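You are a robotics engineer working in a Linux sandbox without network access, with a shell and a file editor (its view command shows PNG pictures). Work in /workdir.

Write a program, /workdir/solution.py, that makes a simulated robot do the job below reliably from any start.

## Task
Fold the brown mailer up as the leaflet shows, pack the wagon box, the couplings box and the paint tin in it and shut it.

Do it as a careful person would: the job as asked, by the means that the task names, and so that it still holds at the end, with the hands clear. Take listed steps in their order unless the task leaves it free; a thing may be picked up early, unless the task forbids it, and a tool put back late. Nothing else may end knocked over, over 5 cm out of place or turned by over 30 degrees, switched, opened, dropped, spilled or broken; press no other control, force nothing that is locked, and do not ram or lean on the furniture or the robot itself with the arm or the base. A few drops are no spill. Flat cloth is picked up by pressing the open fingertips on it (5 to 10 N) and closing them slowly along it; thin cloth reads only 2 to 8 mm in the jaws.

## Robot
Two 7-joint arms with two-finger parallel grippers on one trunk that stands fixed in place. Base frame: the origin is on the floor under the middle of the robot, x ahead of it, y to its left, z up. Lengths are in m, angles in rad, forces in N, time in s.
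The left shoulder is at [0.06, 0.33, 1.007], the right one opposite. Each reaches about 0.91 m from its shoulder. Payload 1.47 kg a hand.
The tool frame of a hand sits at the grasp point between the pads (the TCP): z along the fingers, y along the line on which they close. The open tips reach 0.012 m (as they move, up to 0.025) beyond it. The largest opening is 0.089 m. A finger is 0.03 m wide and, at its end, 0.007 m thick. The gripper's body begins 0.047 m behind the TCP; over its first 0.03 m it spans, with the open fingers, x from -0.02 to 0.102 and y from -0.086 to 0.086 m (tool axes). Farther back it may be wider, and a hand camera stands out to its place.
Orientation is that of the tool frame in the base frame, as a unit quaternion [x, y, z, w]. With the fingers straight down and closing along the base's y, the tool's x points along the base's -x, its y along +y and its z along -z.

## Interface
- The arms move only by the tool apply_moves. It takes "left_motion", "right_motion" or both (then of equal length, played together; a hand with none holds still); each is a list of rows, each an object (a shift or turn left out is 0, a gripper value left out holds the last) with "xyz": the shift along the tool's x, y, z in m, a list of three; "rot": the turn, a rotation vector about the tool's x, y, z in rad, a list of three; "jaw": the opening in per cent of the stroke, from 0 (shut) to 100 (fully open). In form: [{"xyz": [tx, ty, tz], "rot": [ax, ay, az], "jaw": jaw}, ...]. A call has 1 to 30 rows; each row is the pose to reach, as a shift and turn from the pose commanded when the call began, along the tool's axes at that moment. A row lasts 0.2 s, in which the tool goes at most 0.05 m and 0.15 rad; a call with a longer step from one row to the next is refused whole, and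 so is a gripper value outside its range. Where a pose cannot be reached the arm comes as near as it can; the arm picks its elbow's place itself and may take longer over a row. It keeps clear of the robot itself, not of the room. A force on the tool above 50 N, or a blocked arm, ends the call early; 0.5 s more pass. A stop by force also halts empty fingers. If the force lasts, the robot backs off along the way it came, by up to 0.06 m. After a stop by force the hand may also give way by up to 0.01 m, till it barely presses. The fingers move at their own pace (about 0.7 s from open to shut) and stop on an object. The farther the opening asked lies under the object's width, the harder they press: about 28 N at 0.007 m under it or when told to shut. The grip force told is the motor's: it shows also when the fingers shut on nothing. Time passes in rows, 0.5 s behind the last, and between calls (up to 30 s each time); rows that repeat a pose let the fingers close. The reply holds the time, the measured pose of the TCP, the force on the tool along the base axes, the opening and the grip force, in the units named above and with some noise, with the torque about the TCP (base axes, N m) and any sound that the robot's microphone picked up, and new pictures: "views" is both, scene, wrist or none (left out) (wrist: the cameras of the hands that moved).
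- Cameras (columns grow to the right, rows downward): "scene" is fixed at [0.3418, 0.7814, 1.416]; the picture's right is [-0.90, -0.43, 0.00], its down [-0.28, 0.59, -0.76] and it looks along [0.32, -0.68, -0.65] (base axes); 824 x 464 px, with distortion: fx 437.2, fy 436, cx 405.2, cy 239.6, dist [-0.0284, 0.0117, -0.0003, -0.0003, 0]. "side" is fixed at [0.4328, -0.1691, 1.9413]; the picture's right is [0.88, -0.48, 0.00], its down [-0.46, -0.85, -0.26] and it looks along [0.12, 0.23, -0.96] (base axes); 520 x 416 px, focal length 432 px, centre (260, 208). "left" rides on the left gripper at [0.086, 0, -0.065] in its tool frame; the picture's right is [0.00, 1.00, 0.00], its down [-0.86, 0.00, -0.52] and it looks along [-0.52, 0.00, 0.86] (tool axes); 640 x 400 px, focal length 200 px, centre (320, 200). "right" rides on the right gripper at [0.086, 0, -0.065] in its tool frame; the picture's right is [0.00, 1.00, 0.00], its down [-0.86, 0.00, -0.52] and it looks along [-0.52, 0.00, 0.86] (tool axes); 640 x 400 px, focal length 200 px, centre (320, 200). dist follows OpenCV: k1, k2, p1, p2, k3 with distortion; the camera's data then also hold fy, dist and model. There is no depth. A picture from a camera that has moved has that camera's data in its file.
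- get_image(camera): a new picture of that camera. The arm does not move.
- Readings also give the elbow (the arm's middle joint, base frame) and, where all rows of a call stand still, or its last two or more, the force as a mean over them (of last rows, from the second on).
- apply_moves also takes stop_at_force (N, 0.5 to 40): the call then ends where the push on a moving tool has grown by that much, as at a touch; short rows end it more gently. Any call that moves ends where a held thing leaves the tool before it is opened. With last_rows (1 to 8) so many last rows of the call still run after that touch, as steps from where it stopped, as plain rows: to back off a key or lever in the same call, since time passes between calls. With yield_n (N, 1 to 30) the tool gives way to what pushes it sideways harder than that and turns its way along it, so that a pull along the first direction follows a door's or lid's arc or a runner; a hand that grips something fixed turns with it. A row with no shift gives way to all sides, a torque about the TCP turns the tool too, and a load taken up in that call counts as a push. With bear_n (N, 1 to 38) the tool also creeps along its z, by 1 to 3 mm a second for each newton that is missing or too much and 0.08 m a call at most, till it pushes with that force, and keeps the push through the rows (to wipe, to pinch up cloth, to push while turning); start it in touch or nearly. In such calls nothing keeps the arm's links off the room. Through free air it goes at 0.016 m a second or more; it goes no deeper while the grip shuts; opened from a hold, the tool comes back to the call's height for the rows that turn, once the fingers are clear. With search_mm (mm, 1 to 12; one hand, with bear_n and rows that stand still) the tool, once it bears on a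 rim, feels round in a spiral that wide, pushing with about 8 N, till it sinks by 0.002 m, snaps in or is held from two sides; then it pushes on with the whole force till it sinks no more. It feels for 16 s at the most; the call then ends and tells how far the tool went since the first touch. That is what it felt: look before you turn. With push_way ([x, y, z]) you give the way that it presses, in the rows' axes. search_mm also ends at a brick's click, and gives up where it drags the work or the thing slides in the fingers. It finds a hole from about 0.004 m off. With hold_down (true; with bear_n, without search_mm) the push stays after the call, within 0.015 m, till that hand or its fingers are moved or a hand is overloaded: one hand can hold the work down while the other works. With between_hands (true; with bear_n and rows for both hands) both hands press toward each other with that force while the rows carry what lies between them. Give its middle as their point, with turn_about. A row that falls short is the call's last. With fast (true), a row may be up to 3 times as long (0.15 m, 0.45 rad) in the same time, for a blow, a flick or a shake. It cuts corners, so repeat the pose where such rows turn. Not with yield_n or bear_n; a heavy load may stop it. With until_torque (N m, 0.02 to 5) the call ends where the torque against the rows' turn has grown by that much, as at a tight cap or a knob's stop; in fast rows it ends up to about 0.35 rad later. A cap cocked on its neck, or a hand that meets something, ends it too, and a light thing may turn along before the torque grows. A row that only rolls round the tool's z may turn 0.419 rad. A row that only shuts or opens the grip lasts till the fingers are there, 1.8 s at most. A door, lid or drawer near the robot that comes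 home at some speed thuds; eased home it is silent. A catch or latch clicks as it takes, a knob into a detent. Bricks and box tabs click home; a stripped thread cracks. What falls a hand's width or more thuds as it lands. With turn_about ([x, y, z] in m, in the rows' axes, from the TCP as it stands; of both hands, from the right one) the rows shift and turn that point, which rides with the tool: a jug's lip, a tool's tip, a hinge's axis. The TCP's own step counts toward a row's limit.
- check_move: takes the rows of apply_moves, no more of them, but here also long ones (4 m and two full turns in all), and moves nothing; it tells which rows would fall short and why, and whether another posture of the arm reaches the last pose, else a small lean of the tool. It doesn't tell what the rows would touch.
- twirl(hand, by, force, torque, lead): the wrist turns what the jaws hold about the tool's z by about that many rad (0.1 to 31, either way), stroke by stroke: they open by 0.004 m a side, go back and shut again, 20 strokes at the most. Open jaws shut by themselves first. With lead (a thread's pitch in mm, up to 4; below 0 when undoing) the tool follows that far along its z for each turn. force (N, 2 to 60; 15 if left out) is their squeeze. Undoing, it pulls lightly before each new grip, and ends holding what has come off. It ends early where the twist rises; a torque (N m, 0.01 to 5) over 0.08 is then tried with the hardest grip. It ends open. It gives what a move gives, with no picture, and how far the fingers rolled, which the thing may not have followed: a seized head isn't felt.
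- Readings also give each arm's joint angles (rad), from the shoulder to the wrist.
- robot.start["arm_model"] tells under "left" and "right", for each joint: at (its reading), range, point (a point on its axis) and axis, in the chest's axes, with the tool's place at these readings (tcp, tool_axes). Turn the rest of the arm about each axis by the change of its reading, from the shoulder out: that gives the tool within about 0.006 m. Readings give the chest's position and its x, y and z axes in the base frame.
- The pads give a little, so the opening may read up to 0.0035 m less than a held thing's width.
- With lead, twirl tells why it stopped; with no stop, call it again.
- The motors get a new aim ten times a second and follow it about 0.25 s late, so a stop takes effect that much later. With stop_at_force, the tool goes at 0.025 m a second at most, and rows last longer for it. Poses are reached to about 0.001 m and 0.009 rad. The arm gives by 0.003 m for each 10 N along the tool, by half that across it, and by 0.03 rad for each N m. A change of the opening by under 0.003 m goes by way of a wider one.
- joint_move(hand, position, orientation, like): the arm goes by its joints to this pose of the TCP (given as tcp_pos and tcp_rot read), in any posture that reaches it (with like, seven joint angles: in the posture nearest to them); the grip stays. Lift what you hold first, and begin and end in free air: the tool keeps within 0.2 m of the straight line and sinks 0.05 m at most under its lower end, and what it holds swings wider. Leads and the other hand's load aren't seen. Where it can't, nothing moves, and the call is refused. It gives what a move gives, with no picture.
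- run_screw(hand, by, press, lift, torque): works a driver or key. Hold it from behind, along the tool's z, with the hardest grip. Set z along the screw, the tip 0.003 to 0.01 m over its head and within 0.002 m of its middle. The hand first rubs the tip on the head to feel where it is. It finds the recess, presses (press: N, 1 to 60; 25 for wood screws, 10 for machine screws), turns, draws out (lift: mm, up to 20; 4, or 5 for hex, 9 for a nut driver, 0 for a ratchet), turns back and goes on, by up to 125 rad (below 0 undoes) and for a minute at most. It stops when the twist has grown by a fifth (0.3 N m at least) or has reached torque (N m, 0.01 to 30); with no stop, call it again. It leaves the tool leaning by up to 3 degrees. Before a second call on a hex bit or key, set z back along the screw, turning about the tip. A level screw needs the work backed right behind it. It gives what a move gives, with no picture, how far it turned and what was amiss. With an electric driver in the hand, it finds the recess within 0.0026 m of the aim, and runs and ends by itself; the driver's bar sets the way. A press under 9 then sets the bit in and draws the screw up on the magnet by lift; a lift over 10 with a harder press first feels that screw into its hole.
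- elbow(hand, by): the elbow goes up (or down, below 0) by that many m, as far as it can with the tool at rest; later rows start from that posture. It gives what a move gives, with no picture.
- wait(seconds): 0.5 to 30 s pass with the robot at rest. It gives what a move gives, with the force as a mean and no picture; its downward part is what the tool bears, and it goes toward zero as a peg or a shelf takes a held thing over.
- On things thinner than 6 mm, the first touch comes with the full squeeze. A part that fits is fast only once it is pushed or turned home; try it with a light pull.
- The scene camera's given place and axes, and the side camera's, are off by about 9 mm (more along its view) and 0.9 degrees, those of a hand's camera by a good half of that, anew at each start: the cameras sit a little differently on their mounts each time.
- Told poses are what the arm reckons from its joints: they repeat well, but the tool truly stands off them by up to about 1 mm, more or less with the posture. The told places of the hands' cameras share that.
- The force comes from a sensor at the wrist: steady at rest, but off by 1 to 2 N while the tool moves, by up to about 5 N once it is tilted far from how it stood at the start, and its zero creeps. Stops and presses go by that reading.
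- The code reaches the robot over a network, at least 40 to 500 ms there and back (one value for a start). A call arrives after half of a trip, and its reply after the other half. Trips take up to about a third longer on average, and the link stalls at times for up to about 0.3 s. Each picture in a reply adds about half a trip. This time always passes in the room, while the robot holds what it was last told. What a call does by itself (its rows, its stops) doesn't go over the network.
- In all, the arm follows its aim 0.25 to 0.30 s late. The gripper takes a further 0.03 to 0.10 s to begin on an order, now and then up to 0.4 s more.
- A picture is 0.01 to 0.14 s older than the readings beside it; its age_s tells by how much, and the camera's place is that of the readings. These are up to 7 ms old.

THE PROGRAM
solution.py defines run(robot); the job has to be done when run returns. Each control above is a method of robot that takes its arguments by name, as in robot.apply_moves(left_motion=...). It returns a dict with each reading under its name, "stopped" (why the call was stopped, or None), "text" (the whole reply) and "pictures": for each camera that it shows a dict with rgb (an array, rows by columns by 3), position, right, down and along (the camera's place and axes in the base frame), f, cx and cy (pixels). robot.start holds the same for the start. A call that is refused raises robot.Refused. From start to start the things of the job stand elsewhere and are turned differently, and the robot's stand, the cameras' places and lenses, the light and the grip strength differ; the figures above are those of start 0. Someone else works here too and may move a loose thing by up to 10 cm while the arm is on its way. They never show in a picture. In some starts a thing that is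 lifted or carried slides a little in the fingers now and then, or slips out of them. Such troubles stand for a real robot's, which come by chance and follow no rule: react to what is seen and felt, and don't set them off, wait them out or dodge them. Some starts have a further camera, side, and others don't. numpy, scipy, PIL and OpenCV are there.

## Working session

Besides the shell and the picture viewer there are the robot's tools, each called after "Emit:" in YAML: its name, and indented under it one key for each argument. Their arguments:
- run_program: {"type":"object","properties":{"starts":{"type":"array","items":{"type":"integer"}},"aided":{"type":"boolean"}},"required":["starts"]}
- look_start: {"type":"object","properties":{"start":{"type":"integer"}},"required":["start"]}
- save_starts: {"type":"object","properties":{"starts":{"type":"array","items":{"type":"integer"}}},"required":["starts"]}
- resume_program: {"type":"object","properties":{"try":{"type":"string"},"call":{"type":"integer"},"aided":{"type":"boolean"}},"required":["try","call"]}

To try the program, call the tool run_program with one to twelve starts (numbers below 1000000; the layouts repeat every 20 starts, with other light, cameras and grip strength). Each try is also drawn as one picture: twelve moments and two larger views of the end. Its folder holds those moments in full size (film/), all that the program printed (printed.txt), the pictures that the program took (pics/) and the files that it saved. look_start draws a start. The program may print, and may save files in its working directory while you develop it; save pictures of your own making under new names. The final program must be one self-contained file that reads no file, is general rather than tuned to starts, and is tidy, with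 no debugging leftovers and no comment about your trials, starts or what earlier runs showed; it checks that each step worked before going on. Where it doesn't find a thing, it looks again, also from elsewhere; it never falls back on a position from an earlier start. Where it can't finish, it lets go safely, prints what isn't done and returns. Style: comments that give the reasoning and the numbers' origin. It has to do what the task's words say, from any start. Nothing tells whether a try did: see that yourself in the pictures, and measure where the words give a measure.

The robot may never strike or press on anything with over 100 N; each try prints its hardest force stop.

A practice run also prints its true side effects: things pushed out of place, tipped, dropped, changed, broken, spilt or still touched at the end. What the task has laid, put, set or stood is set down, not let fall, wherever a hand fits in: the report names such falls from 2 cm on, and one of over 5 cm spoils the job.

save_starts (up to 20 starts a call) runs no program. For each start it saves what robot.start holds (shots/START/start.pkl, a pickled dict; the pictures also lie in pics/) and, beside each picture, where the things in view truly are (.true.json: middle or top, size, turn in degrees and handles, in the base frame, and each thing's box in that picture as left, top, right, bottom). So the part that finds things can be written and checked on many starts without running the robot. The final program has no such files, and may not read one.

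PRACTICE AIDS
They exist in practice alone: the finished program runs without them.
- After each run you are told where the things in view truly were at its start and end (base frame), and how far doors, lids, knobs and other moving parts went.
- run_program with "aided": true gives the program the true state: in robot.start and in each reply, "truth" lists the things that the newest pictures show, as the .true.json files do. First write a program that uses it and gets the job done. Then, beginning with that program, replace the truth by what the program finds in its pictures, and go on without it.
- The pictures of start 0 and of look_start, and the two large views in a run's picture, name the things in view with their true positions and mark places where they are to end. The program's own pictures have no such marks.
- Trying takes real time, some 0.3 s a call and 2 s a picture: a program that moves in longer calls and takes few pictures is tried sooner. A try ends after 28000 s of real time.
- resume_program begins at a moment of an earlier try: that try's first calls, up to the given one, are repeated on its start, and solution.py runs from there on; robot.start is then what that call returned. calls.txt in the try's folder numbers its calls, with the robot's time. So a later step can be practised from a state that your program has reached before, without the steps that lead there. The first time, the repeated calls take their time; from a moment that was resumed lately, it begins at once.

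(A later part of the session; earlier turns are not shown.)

```bash
cd /workdir && ls && cat mk lg && cat src/a_geom.py src/b_rig.py
```

```text
__pycache__
exp.py
geom_avg.py
kin.py
layout.py
lg
lib0.py
mk
ortho.py
pics
reach.py
runs
shots
show_truth.py
solution.py
src
start0
#!/bin/bash
cd /workdir; cat src/[a-x]_*.py src/y_dev.py exp.py > solution.py; python3 -m py_compile solution.py && echo built; date +%T
#!/bin/bash
cd /workdir; n=$(ls runs | tail -1 | cut -d_ -f1); for d in runs/${1:-$n}_*${2}; do echo $d; sed -E 's/; the commanded pose.*//; s/: the force on the tool changed.*//; s/\[ +/[/g; s/  +/ /g; s/\. / /g; s/\.\]/]/g; s/-0\b([^.])/0\1/g' $d/log.txt; done; date +%T
from collections import namedtuple

import cv2
import numpy as np
from scipy.spatial.transform import Rotation

HANDS = ("left", "right")
U, V, W = np.eye(3)
OPEN = 89.0  # largest opening of the jaws
CARD = 3.0  # thickness of the card

# A hand's pose: place of the TCP, tool axes as columns, opening of the jaws.
Pose = namedtuple("Pose", "p R w")


class Trouble(Exception):
    """A step did not go as planned."""


def unit(v):
    v = np.asarray(v, float)
    return v / np.linalg.norm(v)


def rot(axis, degrees):
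    return Rotation.from_rotvec(unit(axis) * np.radians(degrees)).as_matrix()


def sin(degrees):
    return np.sin(np.radians(degrees))


def cos(degrees):
    return np.cos(np.radians(degrees))


def wrap(degrees, period=360):
    return (degrees + period / 2) % period - period / 2


def heading(v):
    return np.degrees(np.arctan2(v[1], v[0]))


def tool(camera, lean=0.0, toward=U):
    """Tool axes: fingers down and the camera on the side `camera`, then the
    wrist leant by `lean` degrees toward the level direction `toward`."""
    x = unit(camera)
    return rot(np.cross(W, toward), lean) @ np.stack([x, np.cross(-W, x), -W], 1)


def tip_length(w):
    """How far the tips reach beyond the TCP: the fingers swing on links 55 mm
    long, which gives the data sheet's 12 mm when open and 24.5 mm when shut."""
    return np.sqrt(55 ** 2 - (w / 2 - 9) ** 2) - 29.9


def tip_at(point, R, w=0.0, toward=None):
    """The pose with the middle between the tips at `point`, or, given a
    direction, with the tip of the pad that lies on that side."""
    side = 0 if toward is None else np.sign(R[:, 1] @ toward)
    return Pose(np.asarray(point, float) - R @ [0, side * w / 2, tip_length(w)], R, w)


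def shifted(pose, by):
    return Pose(pose.p + by, pose.R, pose.w)


def between(a, b, t):
    turn = Rotation.from_matrix(b.R @ a.R.T).as_rotvec()
    return Pose(a.p + (b.p - a.p) * t, Rotation.from_rotvec(turn * t).as_matrix() @ a.R, a.w + (b.w - a.w) * t)


def angle_between(a, b):
    return np.degrees(Rotation.from_matrix(b.R @ a.R.T).magnitude())


# How far the arm gives, in mm for each N, away from its shoulder, across that and upward.
# The joints' give adds to the wrist's, and couples the first and the last.
COMPLIANCE = np.array([[0.6, 0, 0.24], [0, 0.7, 0], [0.24, 0, 0.49]])


class Rig:
    """Moves the two hands. Poses are in mm in the work frame, which is set on the mailer."""

    def __init__(self, robot):
        self.robot = robot
        self.reading = robot.start
        self.origin, self.axes = np.zeros(3), np.eye(3)
        self.told = {hand: self.sensed_in_base(hand) for hand in HANDS}
        self.pressing = set()
        self.problem = None

    def to_base(self, pose):
        return Pose(self.origin + self.axes @ pose.p, self.axes @ pose.R, pose.w)

    def from_base(self, pose):
        return Pose(self.axes.T @ (pose.p - self.origin), self.axes.T @ pose.R, pose.w)

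    def sensed_in_base(self, hand):
        return Pose(np.array(self.reading[hand + "_tcp_pos"]) * 1000,
                    Rotation.from_quat(self.reading[hand + "_tcp_rot"]).as_matrix(),
                    float(np.clip(self.reading[hand + "_gripper_width"] * 1000, 0, OPEN)))

    def sensed(self, hand):
        return self.from_base(self.sensed_in_base(hand))

    def aim(self, hand):
        return self.from_base(self.told[hand])

    def shoulder(self, hand):
        return self.axes.T @ (np.array([60, 330 if hand == "left" else -330, 1007]) - self.origin)

    def force(self, hand):
        return self.axes.T @ np.array(self.reading[hand + "_force"])

    def settle(self, hand):
        """Count further moves from where the hand is; right only while it bears on nothing."""
        self.told[hand] = self.sensed_in_base(hand)._replace(w=self.told[hand].w)

    def move(self, left=None, right=None, step=45.0, **options):
        """Take the hands through their poses in step with each other, `step` mm and at most
        8 degrees a row (the limits are 50 mm and 8.6 degrees). False if the robot stopped."""
        ways = {hand: [way] if isinstance(way, Pose) else list(way)
                for hand, way in zip(HANDS, (left, right)) if way is not None}
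        for hand in self.pressing:  # without rows an arm would ease off
            ways.setdefault(hand, [self.aim(hand)])
        last = {hand: self.aim(hand) for hand in ways}
        rows = []
        for i in range(max(len(way) for way in ways.values())):
            goal = {hand: way[min(i, len(way) - 1)] for hand, way in ways.items()}
            count = max(max(np.linalg.norm(goal[h].p - last[h].p) / step, angle_between(last[h], goal[h]) / 8)
                        for h in ways)
            count = max(1, int(np.ceil(count - 1e-6)))
            rows += [{h: between(last[h], goal[h], k / count) for h in ways} for k in range(1, count + 1)]
            last = goal
        for first in range(0, len(rows), 30):
            part = rows[first:first + 30]
            motions = {}
            for hand in ways:
                p, R, _ = self.aim(hand)
                motions[hand + "_motion"] = [
                    {"xyz": list(R.T @ (row[hand].p - p) / 1000),
                     "rot": list(Rotation.from_matrix(R.T @ row[hand].R).as_rotvec()),
                     "jaw": float(np.clip(row[hand].w / OPEN * 100, 0, 100))} for row in part]
            self.reading = self.robot.apply_moves(**motions, **options)
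            for hand in ways:
                self.told[hand] = self.to_base(part[-1][hand])
            if self.reading["stopped"]:
                for hand in ways:
                    self.settle(hand)
                self.problem = self.reading["stopped"]
                return False
            for hand in ways:
                # No push asked for here bends the arm this far.
                if np.linalg.norm(self.sensed(hand).p - self.aim(hand).p) > (26 if hand in self.pressing else 15):
                    self.settle(hand)
                    self.problem = "the %s hand fell short" % hand
                    log(self.reading["text"][:400])
                    return False
        return True

    def go(self, left=None, right=None, **options):
        """A move that must not be stopped."""
        if not self.move(left, right, **options):
            raise Trouble(self.problem)

    def swing(self, hand, start, goal, wrist=None):
        """Poses from start to goal that roll the way round on which the hand's camera never
        points at its own shoulder: there the last joint is at its limit."""
        def split(pose, near):
            z = pose.R[:, 2]
            axis = np.cross(-W, z)
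            lean = axis / max(np.linalg.norm(axis), 1e-9) * np.arctan2(np.linalg.norm(axis), -z[2])
            out = heading(pose.p - 200 * z - self.shoulder(hand)) + near
            return lean, out + wrap(heading(Rotation.from_rotvec(-lean).apply(pose.R[:, 0])) - out)

        (lean0, roll0), (lean1, roll1) = split(start, wrist or 0), split(goal, 0)
        count = int(abs(roll1 - roll0) / 90) + 1
        return [between(start, goal, t)._replace(
            R=Rotation.from_rotvec(lean0 + (lean1 - lean0) * t).as_matrix()
            @ tool(rot(W, roll0 + (roll1 - roll0) * t) @ U)) for t in np.arange(1, count + 1) / count]

    def wrist(self, hand):
        """How far the camera is rolled from pointing away from the shoulder, in degrees."""
        return np.degrees(self.reading[hand + "_joint angles"][6]) * (1 if hand == "left" else -1)

    def fly(self, left=None, right=None, **options):
        """Through free air to these poses."""
        ways = {hand: self.swing(hand, self.aim(hand), goal, self.wrist(hand))
                for hand, goal in zip(HANDS, (left, right)) if goal is not None}
        self.go(**ways, **options)
        for hand in ways:
            self.settle(hand)

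    def give(self, hand, point, force):
        """How far beyond `point` the hand must aim to push there with `force`."""
        ahead = unit((point - self.shoulder(hand)) * [1, 1, 0])
        basis = np.stack([ahead, np.cross(W, ahead), W], 1)
        return basis @ COMPLIANCE @ basis.T @ force

    def press(self, hand, touch, force):
        """Hold the card with the finger tips, which meet it at the pose `touch`."""
        self.go(**{hand: shifted(touch, 6 * W)})
        self.settle(hand)
        zero = self.force(hand)
        self.pressing.add(hand)
        # Straight down at first, or the tips would skid before they bite.
        full = self.give(hand, touch.p, force)
        self.go(**{hand: [shifted(touch, full * [0.2, 0.2, 0.4]), shifted(touch, full)]}, step=7)
        missing = force + self.force(hand) - zero
        if np.linalg.norm(missing) > 3:
            self.go(**{hand: shifted(self.aim(hand), np.clip(self.give(hand, touch.p, missing), -5, 5))})

    def unpress(self, hand, then=()):
        self.pressing.discard(hand)
        self.go(**{hand: [shifted(self.sensed(hand), 12 * W), *then]})
```

```bash
cd /workdir && cat src/f_fold.py src/y_dev.py exp.py
```

```text
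SIDE = {"left": -1, "right": 1}
OTHER = {"left": "right", "right": "left"}


def parked(hand, R, w=0.0):
    return tip_at((SIDE[hand] * 240, 0, 200), R, w)


def backed(pose, by):
    return shifted(pose, -by * pose.R[:, 2])


def on_arc(hinge, out, angle, radius, behind=0.0):
    """A point of a flap that lay along `out` and is folded up by `angle`, or `behind` its mid plane."""
    return (np.asarray(hinge, float) + CARD / 2 * W + radius * (out * cos(angle) + W * sin(angle))
            + behind * (out * sin(angle) - W * cos(angle)))


def touch_down(rig, hand, pose):
    """How much higher than at `pose` the hand meets the table."""
    rig.go(**{hand: shifted(pose, 5 * W)})
    rig.settle(hand)
    if rig.move(**{hand: shifted(pose, -5 * W)}, step=2, stop_at_force=2.5):
        rig.go(**{hand: pose})
        return 0.0
    return rig.sensed(hand).p[2] - pose.p[2]


def front_wall(rig):
    hinge = np.array([28, -56.5, 0])

    def pad(point, lean, w=OPEN):
        return tip_at(point, tool(-U, lean, -V), w, -V)

    holder = tip_at((24, 18, CARD), tool(V, 20, V))
    rig.fly(parked("left", holder.R), parked("right", tool(-U), OPEN))
    rig.go([tip_at((-100, 40, 120), holder.R), backed(holder, 60)], [pad(hinge - 69 * V + 120 * W + 150 * U, 3.5), pad(hinge - 69 * V + 50 * W, 3.5)])
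    rise = touch_down(rig, "right", pad(hinge - 69 * V, 3.5)) * W
    rig.press("left", holder, -25 * W - 6 * V); say(rig, 'held %.1f' % rise[2])

    def pushing(angle, lean, along, across):
        edge = on_arc(hinge + rise, -V, angle, 61, CARD / 2)
        force = along * (V * cos(angle) - W * sin(angle)) + across * (V * sin(angle) + W * cos(angle))
        return pad(edge + rig.give("right", edge, force), lean)

    rig.go(right=[pad(hinge + rise - 64 * V + 0.3 * W, 3.5), pushing(0, 3.5, 4, -4), pushing(0, 3.5, 14, -6)], step=3)
    say(rig, 'pushed')
    for part in (((3, 4, 14, 1), (7, 7, 14, 2.5), (12, 12, 14, 3.7)), ((18, 17, 14, 3.7), (25, 22, 14, 3.7))):
        rig.go(right=[pushing(*a) for a in part], step=7); say(rig, part[-1][0])
    rig.go(right=[pad(on_arc(hinge, -V, 20, 72), 30), pad(hinge + rise - 72 * V + 3.5 * W, 40)]); say(rig, 'off')
    rig.go(right=[pad(hinge + rise - 56 * V + 3.5 * W, 40)] + [pad(on_arc(hinge, -V, a, r, 1.5), 40) for a, r in ((15, 53), (30, 50), (45, 48))], step=8); say(rig, 'in')
    way = [pad(on_arc(hinge, -V, a, 48, 1.5), 35, w) for a, w in ((60, OPEN), (75, OPEN), (90, 70), (105, 50), (120, 30), (138, 10))]
    rig.go(right=way, step=12); say(rig, 'over')
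    rig.go(right=way[-1:] * 50); say(rig, 'dwelt')
    rig.go(right=[pad(on_arc(hinge, -V, a, 52, 1.5), 35, 10) for a in (120, 105, 90, 70)] + [pad((28, -110, 110), 30, 10)], step=20)
    rig.unpress("left", [backed(holder, 150)]); say(rig, 'front')
    rig.go(parked("left", holder.R), parked("right", rig.aim("right").R))


def back_wall(rig):
    hinge = np.array([38, 56.5, 0])

    def pad(point, lean, w=OPEN):
        return tip_at(point, tool(U, lean, V), w, V)

    holder = tip_at((128, -12, CARD), tool(V, 48, U))
    rig.fly(parked("left", tool(U), OPEN), parked("right", holder.R))
    rig.go(pad(hinge + 234 * V + 60 * W, 3.5), backed(holder, 80))
    rise = touch_down(rig, "left", pad(hinge + 234 * V, 3.5)) * W
    rig.press("right", holder, -22 * W + 2 * V); say(rig, 'held %.1f' % rise[2])
    rig.go(left=[pad(hinge + rise + 228 * V + 0.3 * W, 3.5), pad(hinge + rise + 224 * V - 2 * W, 3.5), pad(hinge + rise + 220 * V - 3 * W, 3.5)], step=3)
    say(rig, 'pushed')
    rig.go(left=[pad(on_arc(hinge + rise, V, a, r, 1.5), lean) for a, r, lean in ((1, 220, 4), (3, 220, 6), (8, 220, 9), (14, 219, 12), (21, 216, 15), (28, 212, 15))], step=15); say(rig, 28)
    rig.go(left=[pad(on_arc(hinge + rise, V, a, r, 1.5), 15) for a, r in ((21, 217), (12, 222), (8, 234), (1, 234))]); say(rig, 'off')
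    for part in (((1, 218, 15), (8, 215, 17), (15, 213, 20), (25, 210, 22)), ((40, 206, 25), (55, 205, 25), (72, 205, 25), (90, 205, 25))):
        rig.go(left=[pad(on_arc(hinge + rise, V, a, r, 0.5), lean) for a, r, lean in part], step=15 if part[0][0] < 5 else 30); say(rig, part[-1][0])
    way = [pad(on_arc(hinge, V, a, 200, 1.5), lean) for a, lean in ((105, 20), (120, 15), (134, 10), (148, 5))]
    rig.go(left=way, step=30); say(rig, 'over')
    rig.go(left=way[-1:] * 50); say(rig, 'dwelt')
    rig.go(left=[pad(on_arc(hinge, V, a, r, 1.5), lean) for a, r, lean in ((125, 202, 10), (105, 205, 20), (85, 208, 25), (75, 215, 25), (78, 270, 25))])
    rig.unpress("right", [backed(holder, 100)]); say(rig, 'back')
    rig.go(tip_at((-200, 50, 270), rig.aim("left").R, OPEN), parked("right", holder.R))


def hold_base(rig, hand, other_R, other_w=0.0):
    """Hold the base down from the hand's own side, while the other hand gets ready."""
    out = SIDE[hand] * U
    holder = tip_at(45 * out + CARD * W, tool(out, 20, out))
    rig.fly(**{hand: parked(hand, holder.R), OTHER[hand]: parked(OTHER[hand], other_R, other_w)})
    rig.go(**{hand: [backed(holder, 130), backed(holder, 25)]})
    rig.press(hand, holder, -18 * W)


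def let_go(rig, hand):
    R = rig.aim(hand).R
    rig.unpress(hand, [backed(rig.sensed(hand), 130), parked(hand, R)])


def ear(rig, hand, end):
    """`end` is -1 for the front ear and 1 for the back one."""
    side = SIDE[hand]
    toward = unit([side, -0.27 if end < 0 else 0, 0])
    R = tool(side * np.cross(W, toward), 50, toward)
    straight = tool(V, 50, side * U)

    def tip(u, v, z=25, R=R):
        return tip_at((side * u, end * v, z), R)

    rig.go(**{hand: [tip(190, 95, 85, straight), tip(124, 92, 28, straight)]})
    rig.go(**{hand: [tip(122, 80, R=straight), tip(125, 58, R=straight), tip(115, 40), tip(95, 20), tip(75, 17)] + [tip(60, 29)] * 8}, step=14)
    say(rig, 'ear')
    rig.go(**{hand: [tip(75, 19), tip(100, 19, 30), tip(125, 25, 45), tip(190, 40, 95)]}, step=25); say(rig, 'off')


def side_wall(rig, hand):
    out = SIDE[hand] * U
    hinge = 93.2 * out

    def axes(lean, tilt=0):
        return rot(np.cross(W, out), lean) @ tool(V, tilt, -V)

    def pad(u, z, lean, w=OPEN, tilt=0):
        return tip_at(u * out + z * W + rise - tilt / 2.5 * V, axes(lean, tilt), w, out)

    rise = np.zeros(3)
    rig.go(**{hand: pad(231, 40, 3.5)})
    rise = touch_down(rig, hand, pad(231, 0, 3.5)) * W
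    rig.go(**{hand: [pad(224, 0.3, 3.5), pad(219, -2, 3.5), pad(213, -3, 3.5)]}, step=3); say(rig, 'pushed')
    rig.go(**{hand: [pad(*p) for p in ((213, 0, 4), (213, 6, 8), (212, 14, 15), (210, 22, 22), (207, 30, 30), (203, 38, 35), (198, 46, 38), (191, 55, 40))]}, step=10); say(rig, 'curl')
    rig.go(**{hand: [pad(212, 46, 40), pad(238, 30, 40)]})
    rig.go(**{hand: [pad(238, 30, 40, 0), pad(232, 6, 40, 0)]}); say(rig, 'off')

    def upper(angle, radius, lean, w):
        return tip_at(on_arc(hinge, out, angle, radius), axes(lean), w, -out)

    rig.go(**{hand: [pad(210, 6, 40, 0)] + [upper(*p) for p in ((15, 113, 42, 0), (30, 112, 45, 0), (45, 110, 48, 0), (60, 108, 50, 0))]}, step=18); say(rig, 'raise')
    rig.go(**{hand: [upper(*p) for p in ((75, 108, 50, 20), (90, 106, 50, 40), (102, 102, 50, 55))] + [pad(96, 42, 50, 60, 10)]}, step=14); say(rig, 'up')
    for p in ((95.5, 37, 35, 58, 20), (95.5, 34, 20, 52, 20), (95.5, 30, 10, 46, 20), (95.5, 26, 0, 36, 20), (95.5, 24, 0, 22, 20), (95.5, 24, 0, 12, 20)):
        rig.go(**{hand: [pad(*p)]}, step=5); say(rig, p)
    shut = pad(95.5, 24, 0, 10, 20)._replace(w=0)
    rig.go(**{hand: [shut] * 4}); say(rig, 'pinch')
    rig.go(**{hand: [shut._replace(w=30)] * 3}); say(rig, 'open')
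    rig.go(**{hand: [backed(shut._replace(w=30), 90), parked(hand, shut.R)]}); say(rig, 'away')


def shift_blank(rig, x, y, yaw):
    """Slide the blank by its front wall till its middle is at x, y in the base frame."""
    grip = tip_at(on_arc((35, -56.5, 0), -V, 76, 24), tool(-U, 14, -V), CARD)
    rig.fly(right=parked("right", grip.R, 45))
    rig.go(right=[backed(grip._replace(w=45), 90), grip._replace(w=45)])
    rig.go(right=[grip._replace(w=0)] * 2); say(rig, 'grip')
    shift = rig.axes.T @ (np.array([x, y, rig.origin[2]]) - rig.origin)
    turn = wrap(yaw - heading(rig.axes[:, 0]))
    way = [Pose(rot(W, turn * t) @ grip.p + shift * t, rot(W, turn * t) @ grip.R, 0) for t in (0.25, 0.5, 0.75, 1)]
    rig.go(right=way, step=25)
    rig.origin, rig.axes = rig.origin + rig.axes @ shift, rot(W, yaw)
    rig.go(right=[grip._replace(w=40)] * 3); say(rig, 'moved')
    rig.go(right=[backed(grip._replace(w=40), 90), parked("right", grip.R)])


def lid_back(rig):
    R = tool(-U, 25, -V)
    rig.fly(left=parked("left", R))
    hinge = np.array([-45, 56.5, 61])
    way = [tip_at(on_arc(hinge, V, a, 92, -6), R) for a in (112, 90, 70, 50, 32, 25, 25, 25)]
    rig.go(left=[tip_at((-200, 15, 160), R), way[0]])
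    rig.go(left=way, step=25); say(rig, 'lid back')
    rig.go(left=[way[2], way[1], tip_at((-200, 15, 200), R)]); say(rig, 'off')


np.set_printoptions(precision=1, suppress=True, linewidth=200)
_log = open('log.txt', 'w')
def log(*a):
    _log.write(' '.join(str(x) for x in a) + '\n'); _log.flush()
TRUTH = {}
def note(o):
    for t in o.get('truth', []) or []: TRUTH[t['name'].replace('brown mailer ', '')] = t
def truth_frame(g):
    note(g.reading)
    t = TRUTH['brown mailer']; g.origin = np.array([t['centre'][0] * 1000, t['centre'][1] * 1000, 740.]); g.axes = rot(W, t['yaw'])
def truth_angles(g):
    note(g.reading)
    return {''.join(w[0] for w in n.split()): t['now'] for n, t in TRUTH.items() if 'now' in t}
def say(g, tag, hands=HANDS):
    o = g.reading; note(o)
    tr = sorted(o.get('truth', []) or [], key=lambda t: t['name'])
    a = ' '.join(f"{''.join(w[0] for w in t['name'].split()[2:])}={t['now']:.0f}" for t in tr if 'now' in t and abs(t['now']) > .9)
    m = ' '.join(f"M{np.round(g.axes.T @ (np.array(t['centre']) * 1000 - g.origin))} {wrap(t['yaw'] - heading(g.axes[:, 0])):.0f} {t['tilt']}" for t in tr if t['name'] == 'brown mailer')
    snd = [l for l in o.get('text', '').split('\n') if 'click' in l or 'thud' in l]
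    log(f"{tag} t={o['time']:.0f}", *[f"{h[0].upper()} e{g.sensed(h).p - g.aim(h).p} F{g.force(h)} w{g.sensed(h).w:.0f}" for h in hands], '|', a, m, '|', o.get('stopped') or '', *snd)
def run(g):
    g=Rig(g); truth_frame(g)
    shift_blank(g,420,220,-90); truth_frame(g); say(g,'END')
    hold_base(g,'right',tool(V,50,-U)); truth_frame(g); say(g,'held')
    ear(g,'left',1); ear(g,'left',-1); g.go(left=parked('left',g.aim('left').R)); let_go(g,'right'); truth_frame(g); say(g,'END')
    hold_base(g,'left',tool(V,50,U)); truth_frame(g); say(g,'held')
    ear(g,'right',1); ear(g,'right',-1); g.go(right=parked('right',g.aim('right').R)); let_go(g,'left'); truth_frame(g); say(g,'END')
    hold_base(g,'left',tool(V),OPEN); truth_frame(g)
    side_wall(g,'right'); let_go(g,'left'); truth_frame(g); say(g,'END')
```

```bash
cd /workdir && ls runs/032_start7 runs/032_start7/film && cat runs/032_start7/calls.txt | cut -c1-150 | tail -40; ./lg 032 | tail -20
```

```text
runs/032_start7:
calls.txt
film
film.png
log.txt
printed.txt
solution.py

runs/032_start7/film:
00_48s.png
01_60s.png
02_71s.png
03_79s.png
04_96s.png
05_110s.png
06_127s.png
07_145s.png
08_163s.png
09_173s.png
10_192s.png
11_209s.png
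41 109.7 s apply_moves
42 111.7 s apply_moves
43 114.2 s apply_moves
44 120.0 s apply_moves
45 122.4 s apply_moves
46 123.5 s apply_moves
47 125.1 s apply_moves
48 127.2 s apply_moves
49 131.9 s apply_moves
50 135.4 s apply_moves
51 137.6 s apply_moves
52 142.3 s apply_moves
53 145.1 s apply_moves
54 146.6 s apply_moves
55 149.2 s apply_moves
56 153.6 s apply_moves
57 156.7 s apply_moves
58 157.8 s apply_moves
59 159.3 s apply_moves
60 160.4 s apply_moves
61 162.8 s apply_moves
62 167.5 s apply_moves
63 170.4 s apply_moves
64 172.7 s apply_moves
65 177.5 s apply_moves
66 180.3 s apply_moves
67 182.1 s apply_moves
68 185.3 s apply_moves
69 188.4 s apply_moves
70 190.7 s apply_moves
71 191.9 s apply_moves
72 193.4 s apply_moves
73 194.5 s apply_moves
74 196.3 s apply_moves
75 197.6 s apply_moves
76 199.3 s apply_moves
77 201.8 s apply_moves
78 205.4 s apply_moves
79 206.7 s apply_moves
80 208.5 s apply_moves
runs/032_start7
grip t=108 L e[0.2 0.1 0.1] F[0.1 0 -0.3] w88 R e[0.5 0.5 -0.1] F[0 -0.1 0.1] w3 | bw=77 fw=75 l=10 rwt=1 M[0 3 2] 0 0 | 
moved t=112 L e[0.2 0.2 0.1] F[0.1 0 -0.4] w88 R e[1.1 0.3 -0.4] F[0.4 0 0.1] w40 | bw=76 fw=76 l=10 rwt=1 M[-1 3 1] 0 0 | 
END t=114 L e[0.1 0.3 0 ] F[0.1 0 -0.1] w88 R e[0.6 0.2 -0.4] F[-0.1 -0.4 0.1] w0 | l=10 rwt=1 tf=2 M[0 0 1] 0 0 | 
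held t=125 L e[0 -0.2 0.1] F[0.2 -0.3 0.1] w0 R e[-3.6 2.4 13.2] F[-2.1 0.5 17.6] w0 | bw=76 fw=76 l=10 rwt=1 M[0 0 1] 0 0 | 
ear t=132 L e[-0.8 -1.4 0 ] F[0.1 -0.5 0.3] w0 R e[-3.5 2.4 13.2] F[-1.8 -0.2 19.2] w0 | bw=73 fw=76 lbe=149 rwt=1 M[0 0 1] 0 0 | 
off t=135 L e[0.2 0.3 -0.7] F[0.1 -0.3 0.1] w0 R e[-3.5 2.4 13.2] F[-1.3 -0.4 19.5] w0 | bw=73 fw=76 l=10 rwt=1 M[0 0 1] 0 0 | 
ear t=142 L e[-0.9 -1.1 -0.7] F[0.2 0.6 0.8] w0 R e[-3.4 2.5 13.2] F[-1.5 -0.2 19.6] w0 | bw=73 fw=74 lbe=81 lfe=155 rwt=1 M[0 0 1] 0 0 | 
off t=145 L e[-0.6 0.2 -0.1] F[0 0.5 -0.2] w0 R e[-3.4 2.5 13.2] F[-1.3 -0.3 19.9] w0 | bw=73 fw=74 lfe=85 l=10 rwt=1 M[0 0 1] 0 0 | 
END t=149 L e[0 0.3 -0.4] F[0.4 0.2 0 ] w0 R e[0.1 -1.6 -0.8] F[-0.1 0.5 0.4] w0 | lbe=81 lfe=85 rwt=1 M[0 0 1] 0 0 | 
held t=160 L e[-3.4 4.3 8.5] F[-3.3 -2.6 20.6] w0 R e[0.4 -0.2 0.2] F[-0.7 0.6 0.6] w0 | bw=73 fw=74 lbe=81 lfe=85 l=10 M[0 0 1] 0 0 | 
ear t=168 L e[-3.3 4.4 8.5] F[-2.9 -2.4 20.9] w0 R e[0.8 -2 -1.1] F[-0.3 -0.2 1.1] w0 | bw=71 fw=74 lbe=81 lfe=85 rbe=149 rwt=1 M[0 0 1] 0 0 | 
off t=170 L e[-3.2 4.5 8.5] F[-2.5 -2.4 20.8] w0 R e[1.1 -0.3 -0.5] F[-0.6 0.6 0.3] w0 | bw=71 fw=74 lbe=81 lfe=85 l=10 rwt=1 M[0 0 1] 0 0 | 
ear t=178 L e[-3.1 4.5 8.5] F[-1.9 -1.3 20 ] w0 R e[1 -1.2 0 ] F[-0.2 1.1 1 ] w0 | bw=71 fw=76 lbe=81 lfe=85 rbe=81 rfe=150 rwt=1 M[0 0 1] 0 0 | 
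off t=180 L e[-3.1 4.5 8.5] F[-2 -1.6 20.4] w0 R e[0.7 -1.1 -0.8] F[-0.6 0.5 0.6] w0 | bw=71 fw=76 lbe=81 lfe=85 l=10 rfe=82 rwt=1 M[0 0 1] 0 0 | 
END t=185 L e[0.8 -1.3 0.5] F[-0.1 -0.1 -0.1] w0 R e[0.4 0.2 -0.5] F[-0.6 0.4 0.6] w0 | lbe=81 lfe=85 rbe=81 rfe=82 rwt=1 M[0 0 1] 0 0 | 
pushed t=202 L e[0.1 0.1 0 ] F[-0.7 -0.4 1.1] w0 R e[2.9 1.4 2.5] F[6.5 -1.1 8.4] w89 | bw=71 fw=76 lbe=81 lfe=85 rbe=81 rfe=82 M[-2 0 1] 0 0 | 
curl t=205 L e[0.2 0.2 0 ] F[-0.1 -0.1 1.8] w0 R e[0 0.1 -0.5] F[-0.3 0.5 0.5] w89 | bw=71 fw=76 lbe=81 lfe=85 rbe=81 rfe=82 M[-6 0 1] 0 0 | 
13:05:52
```

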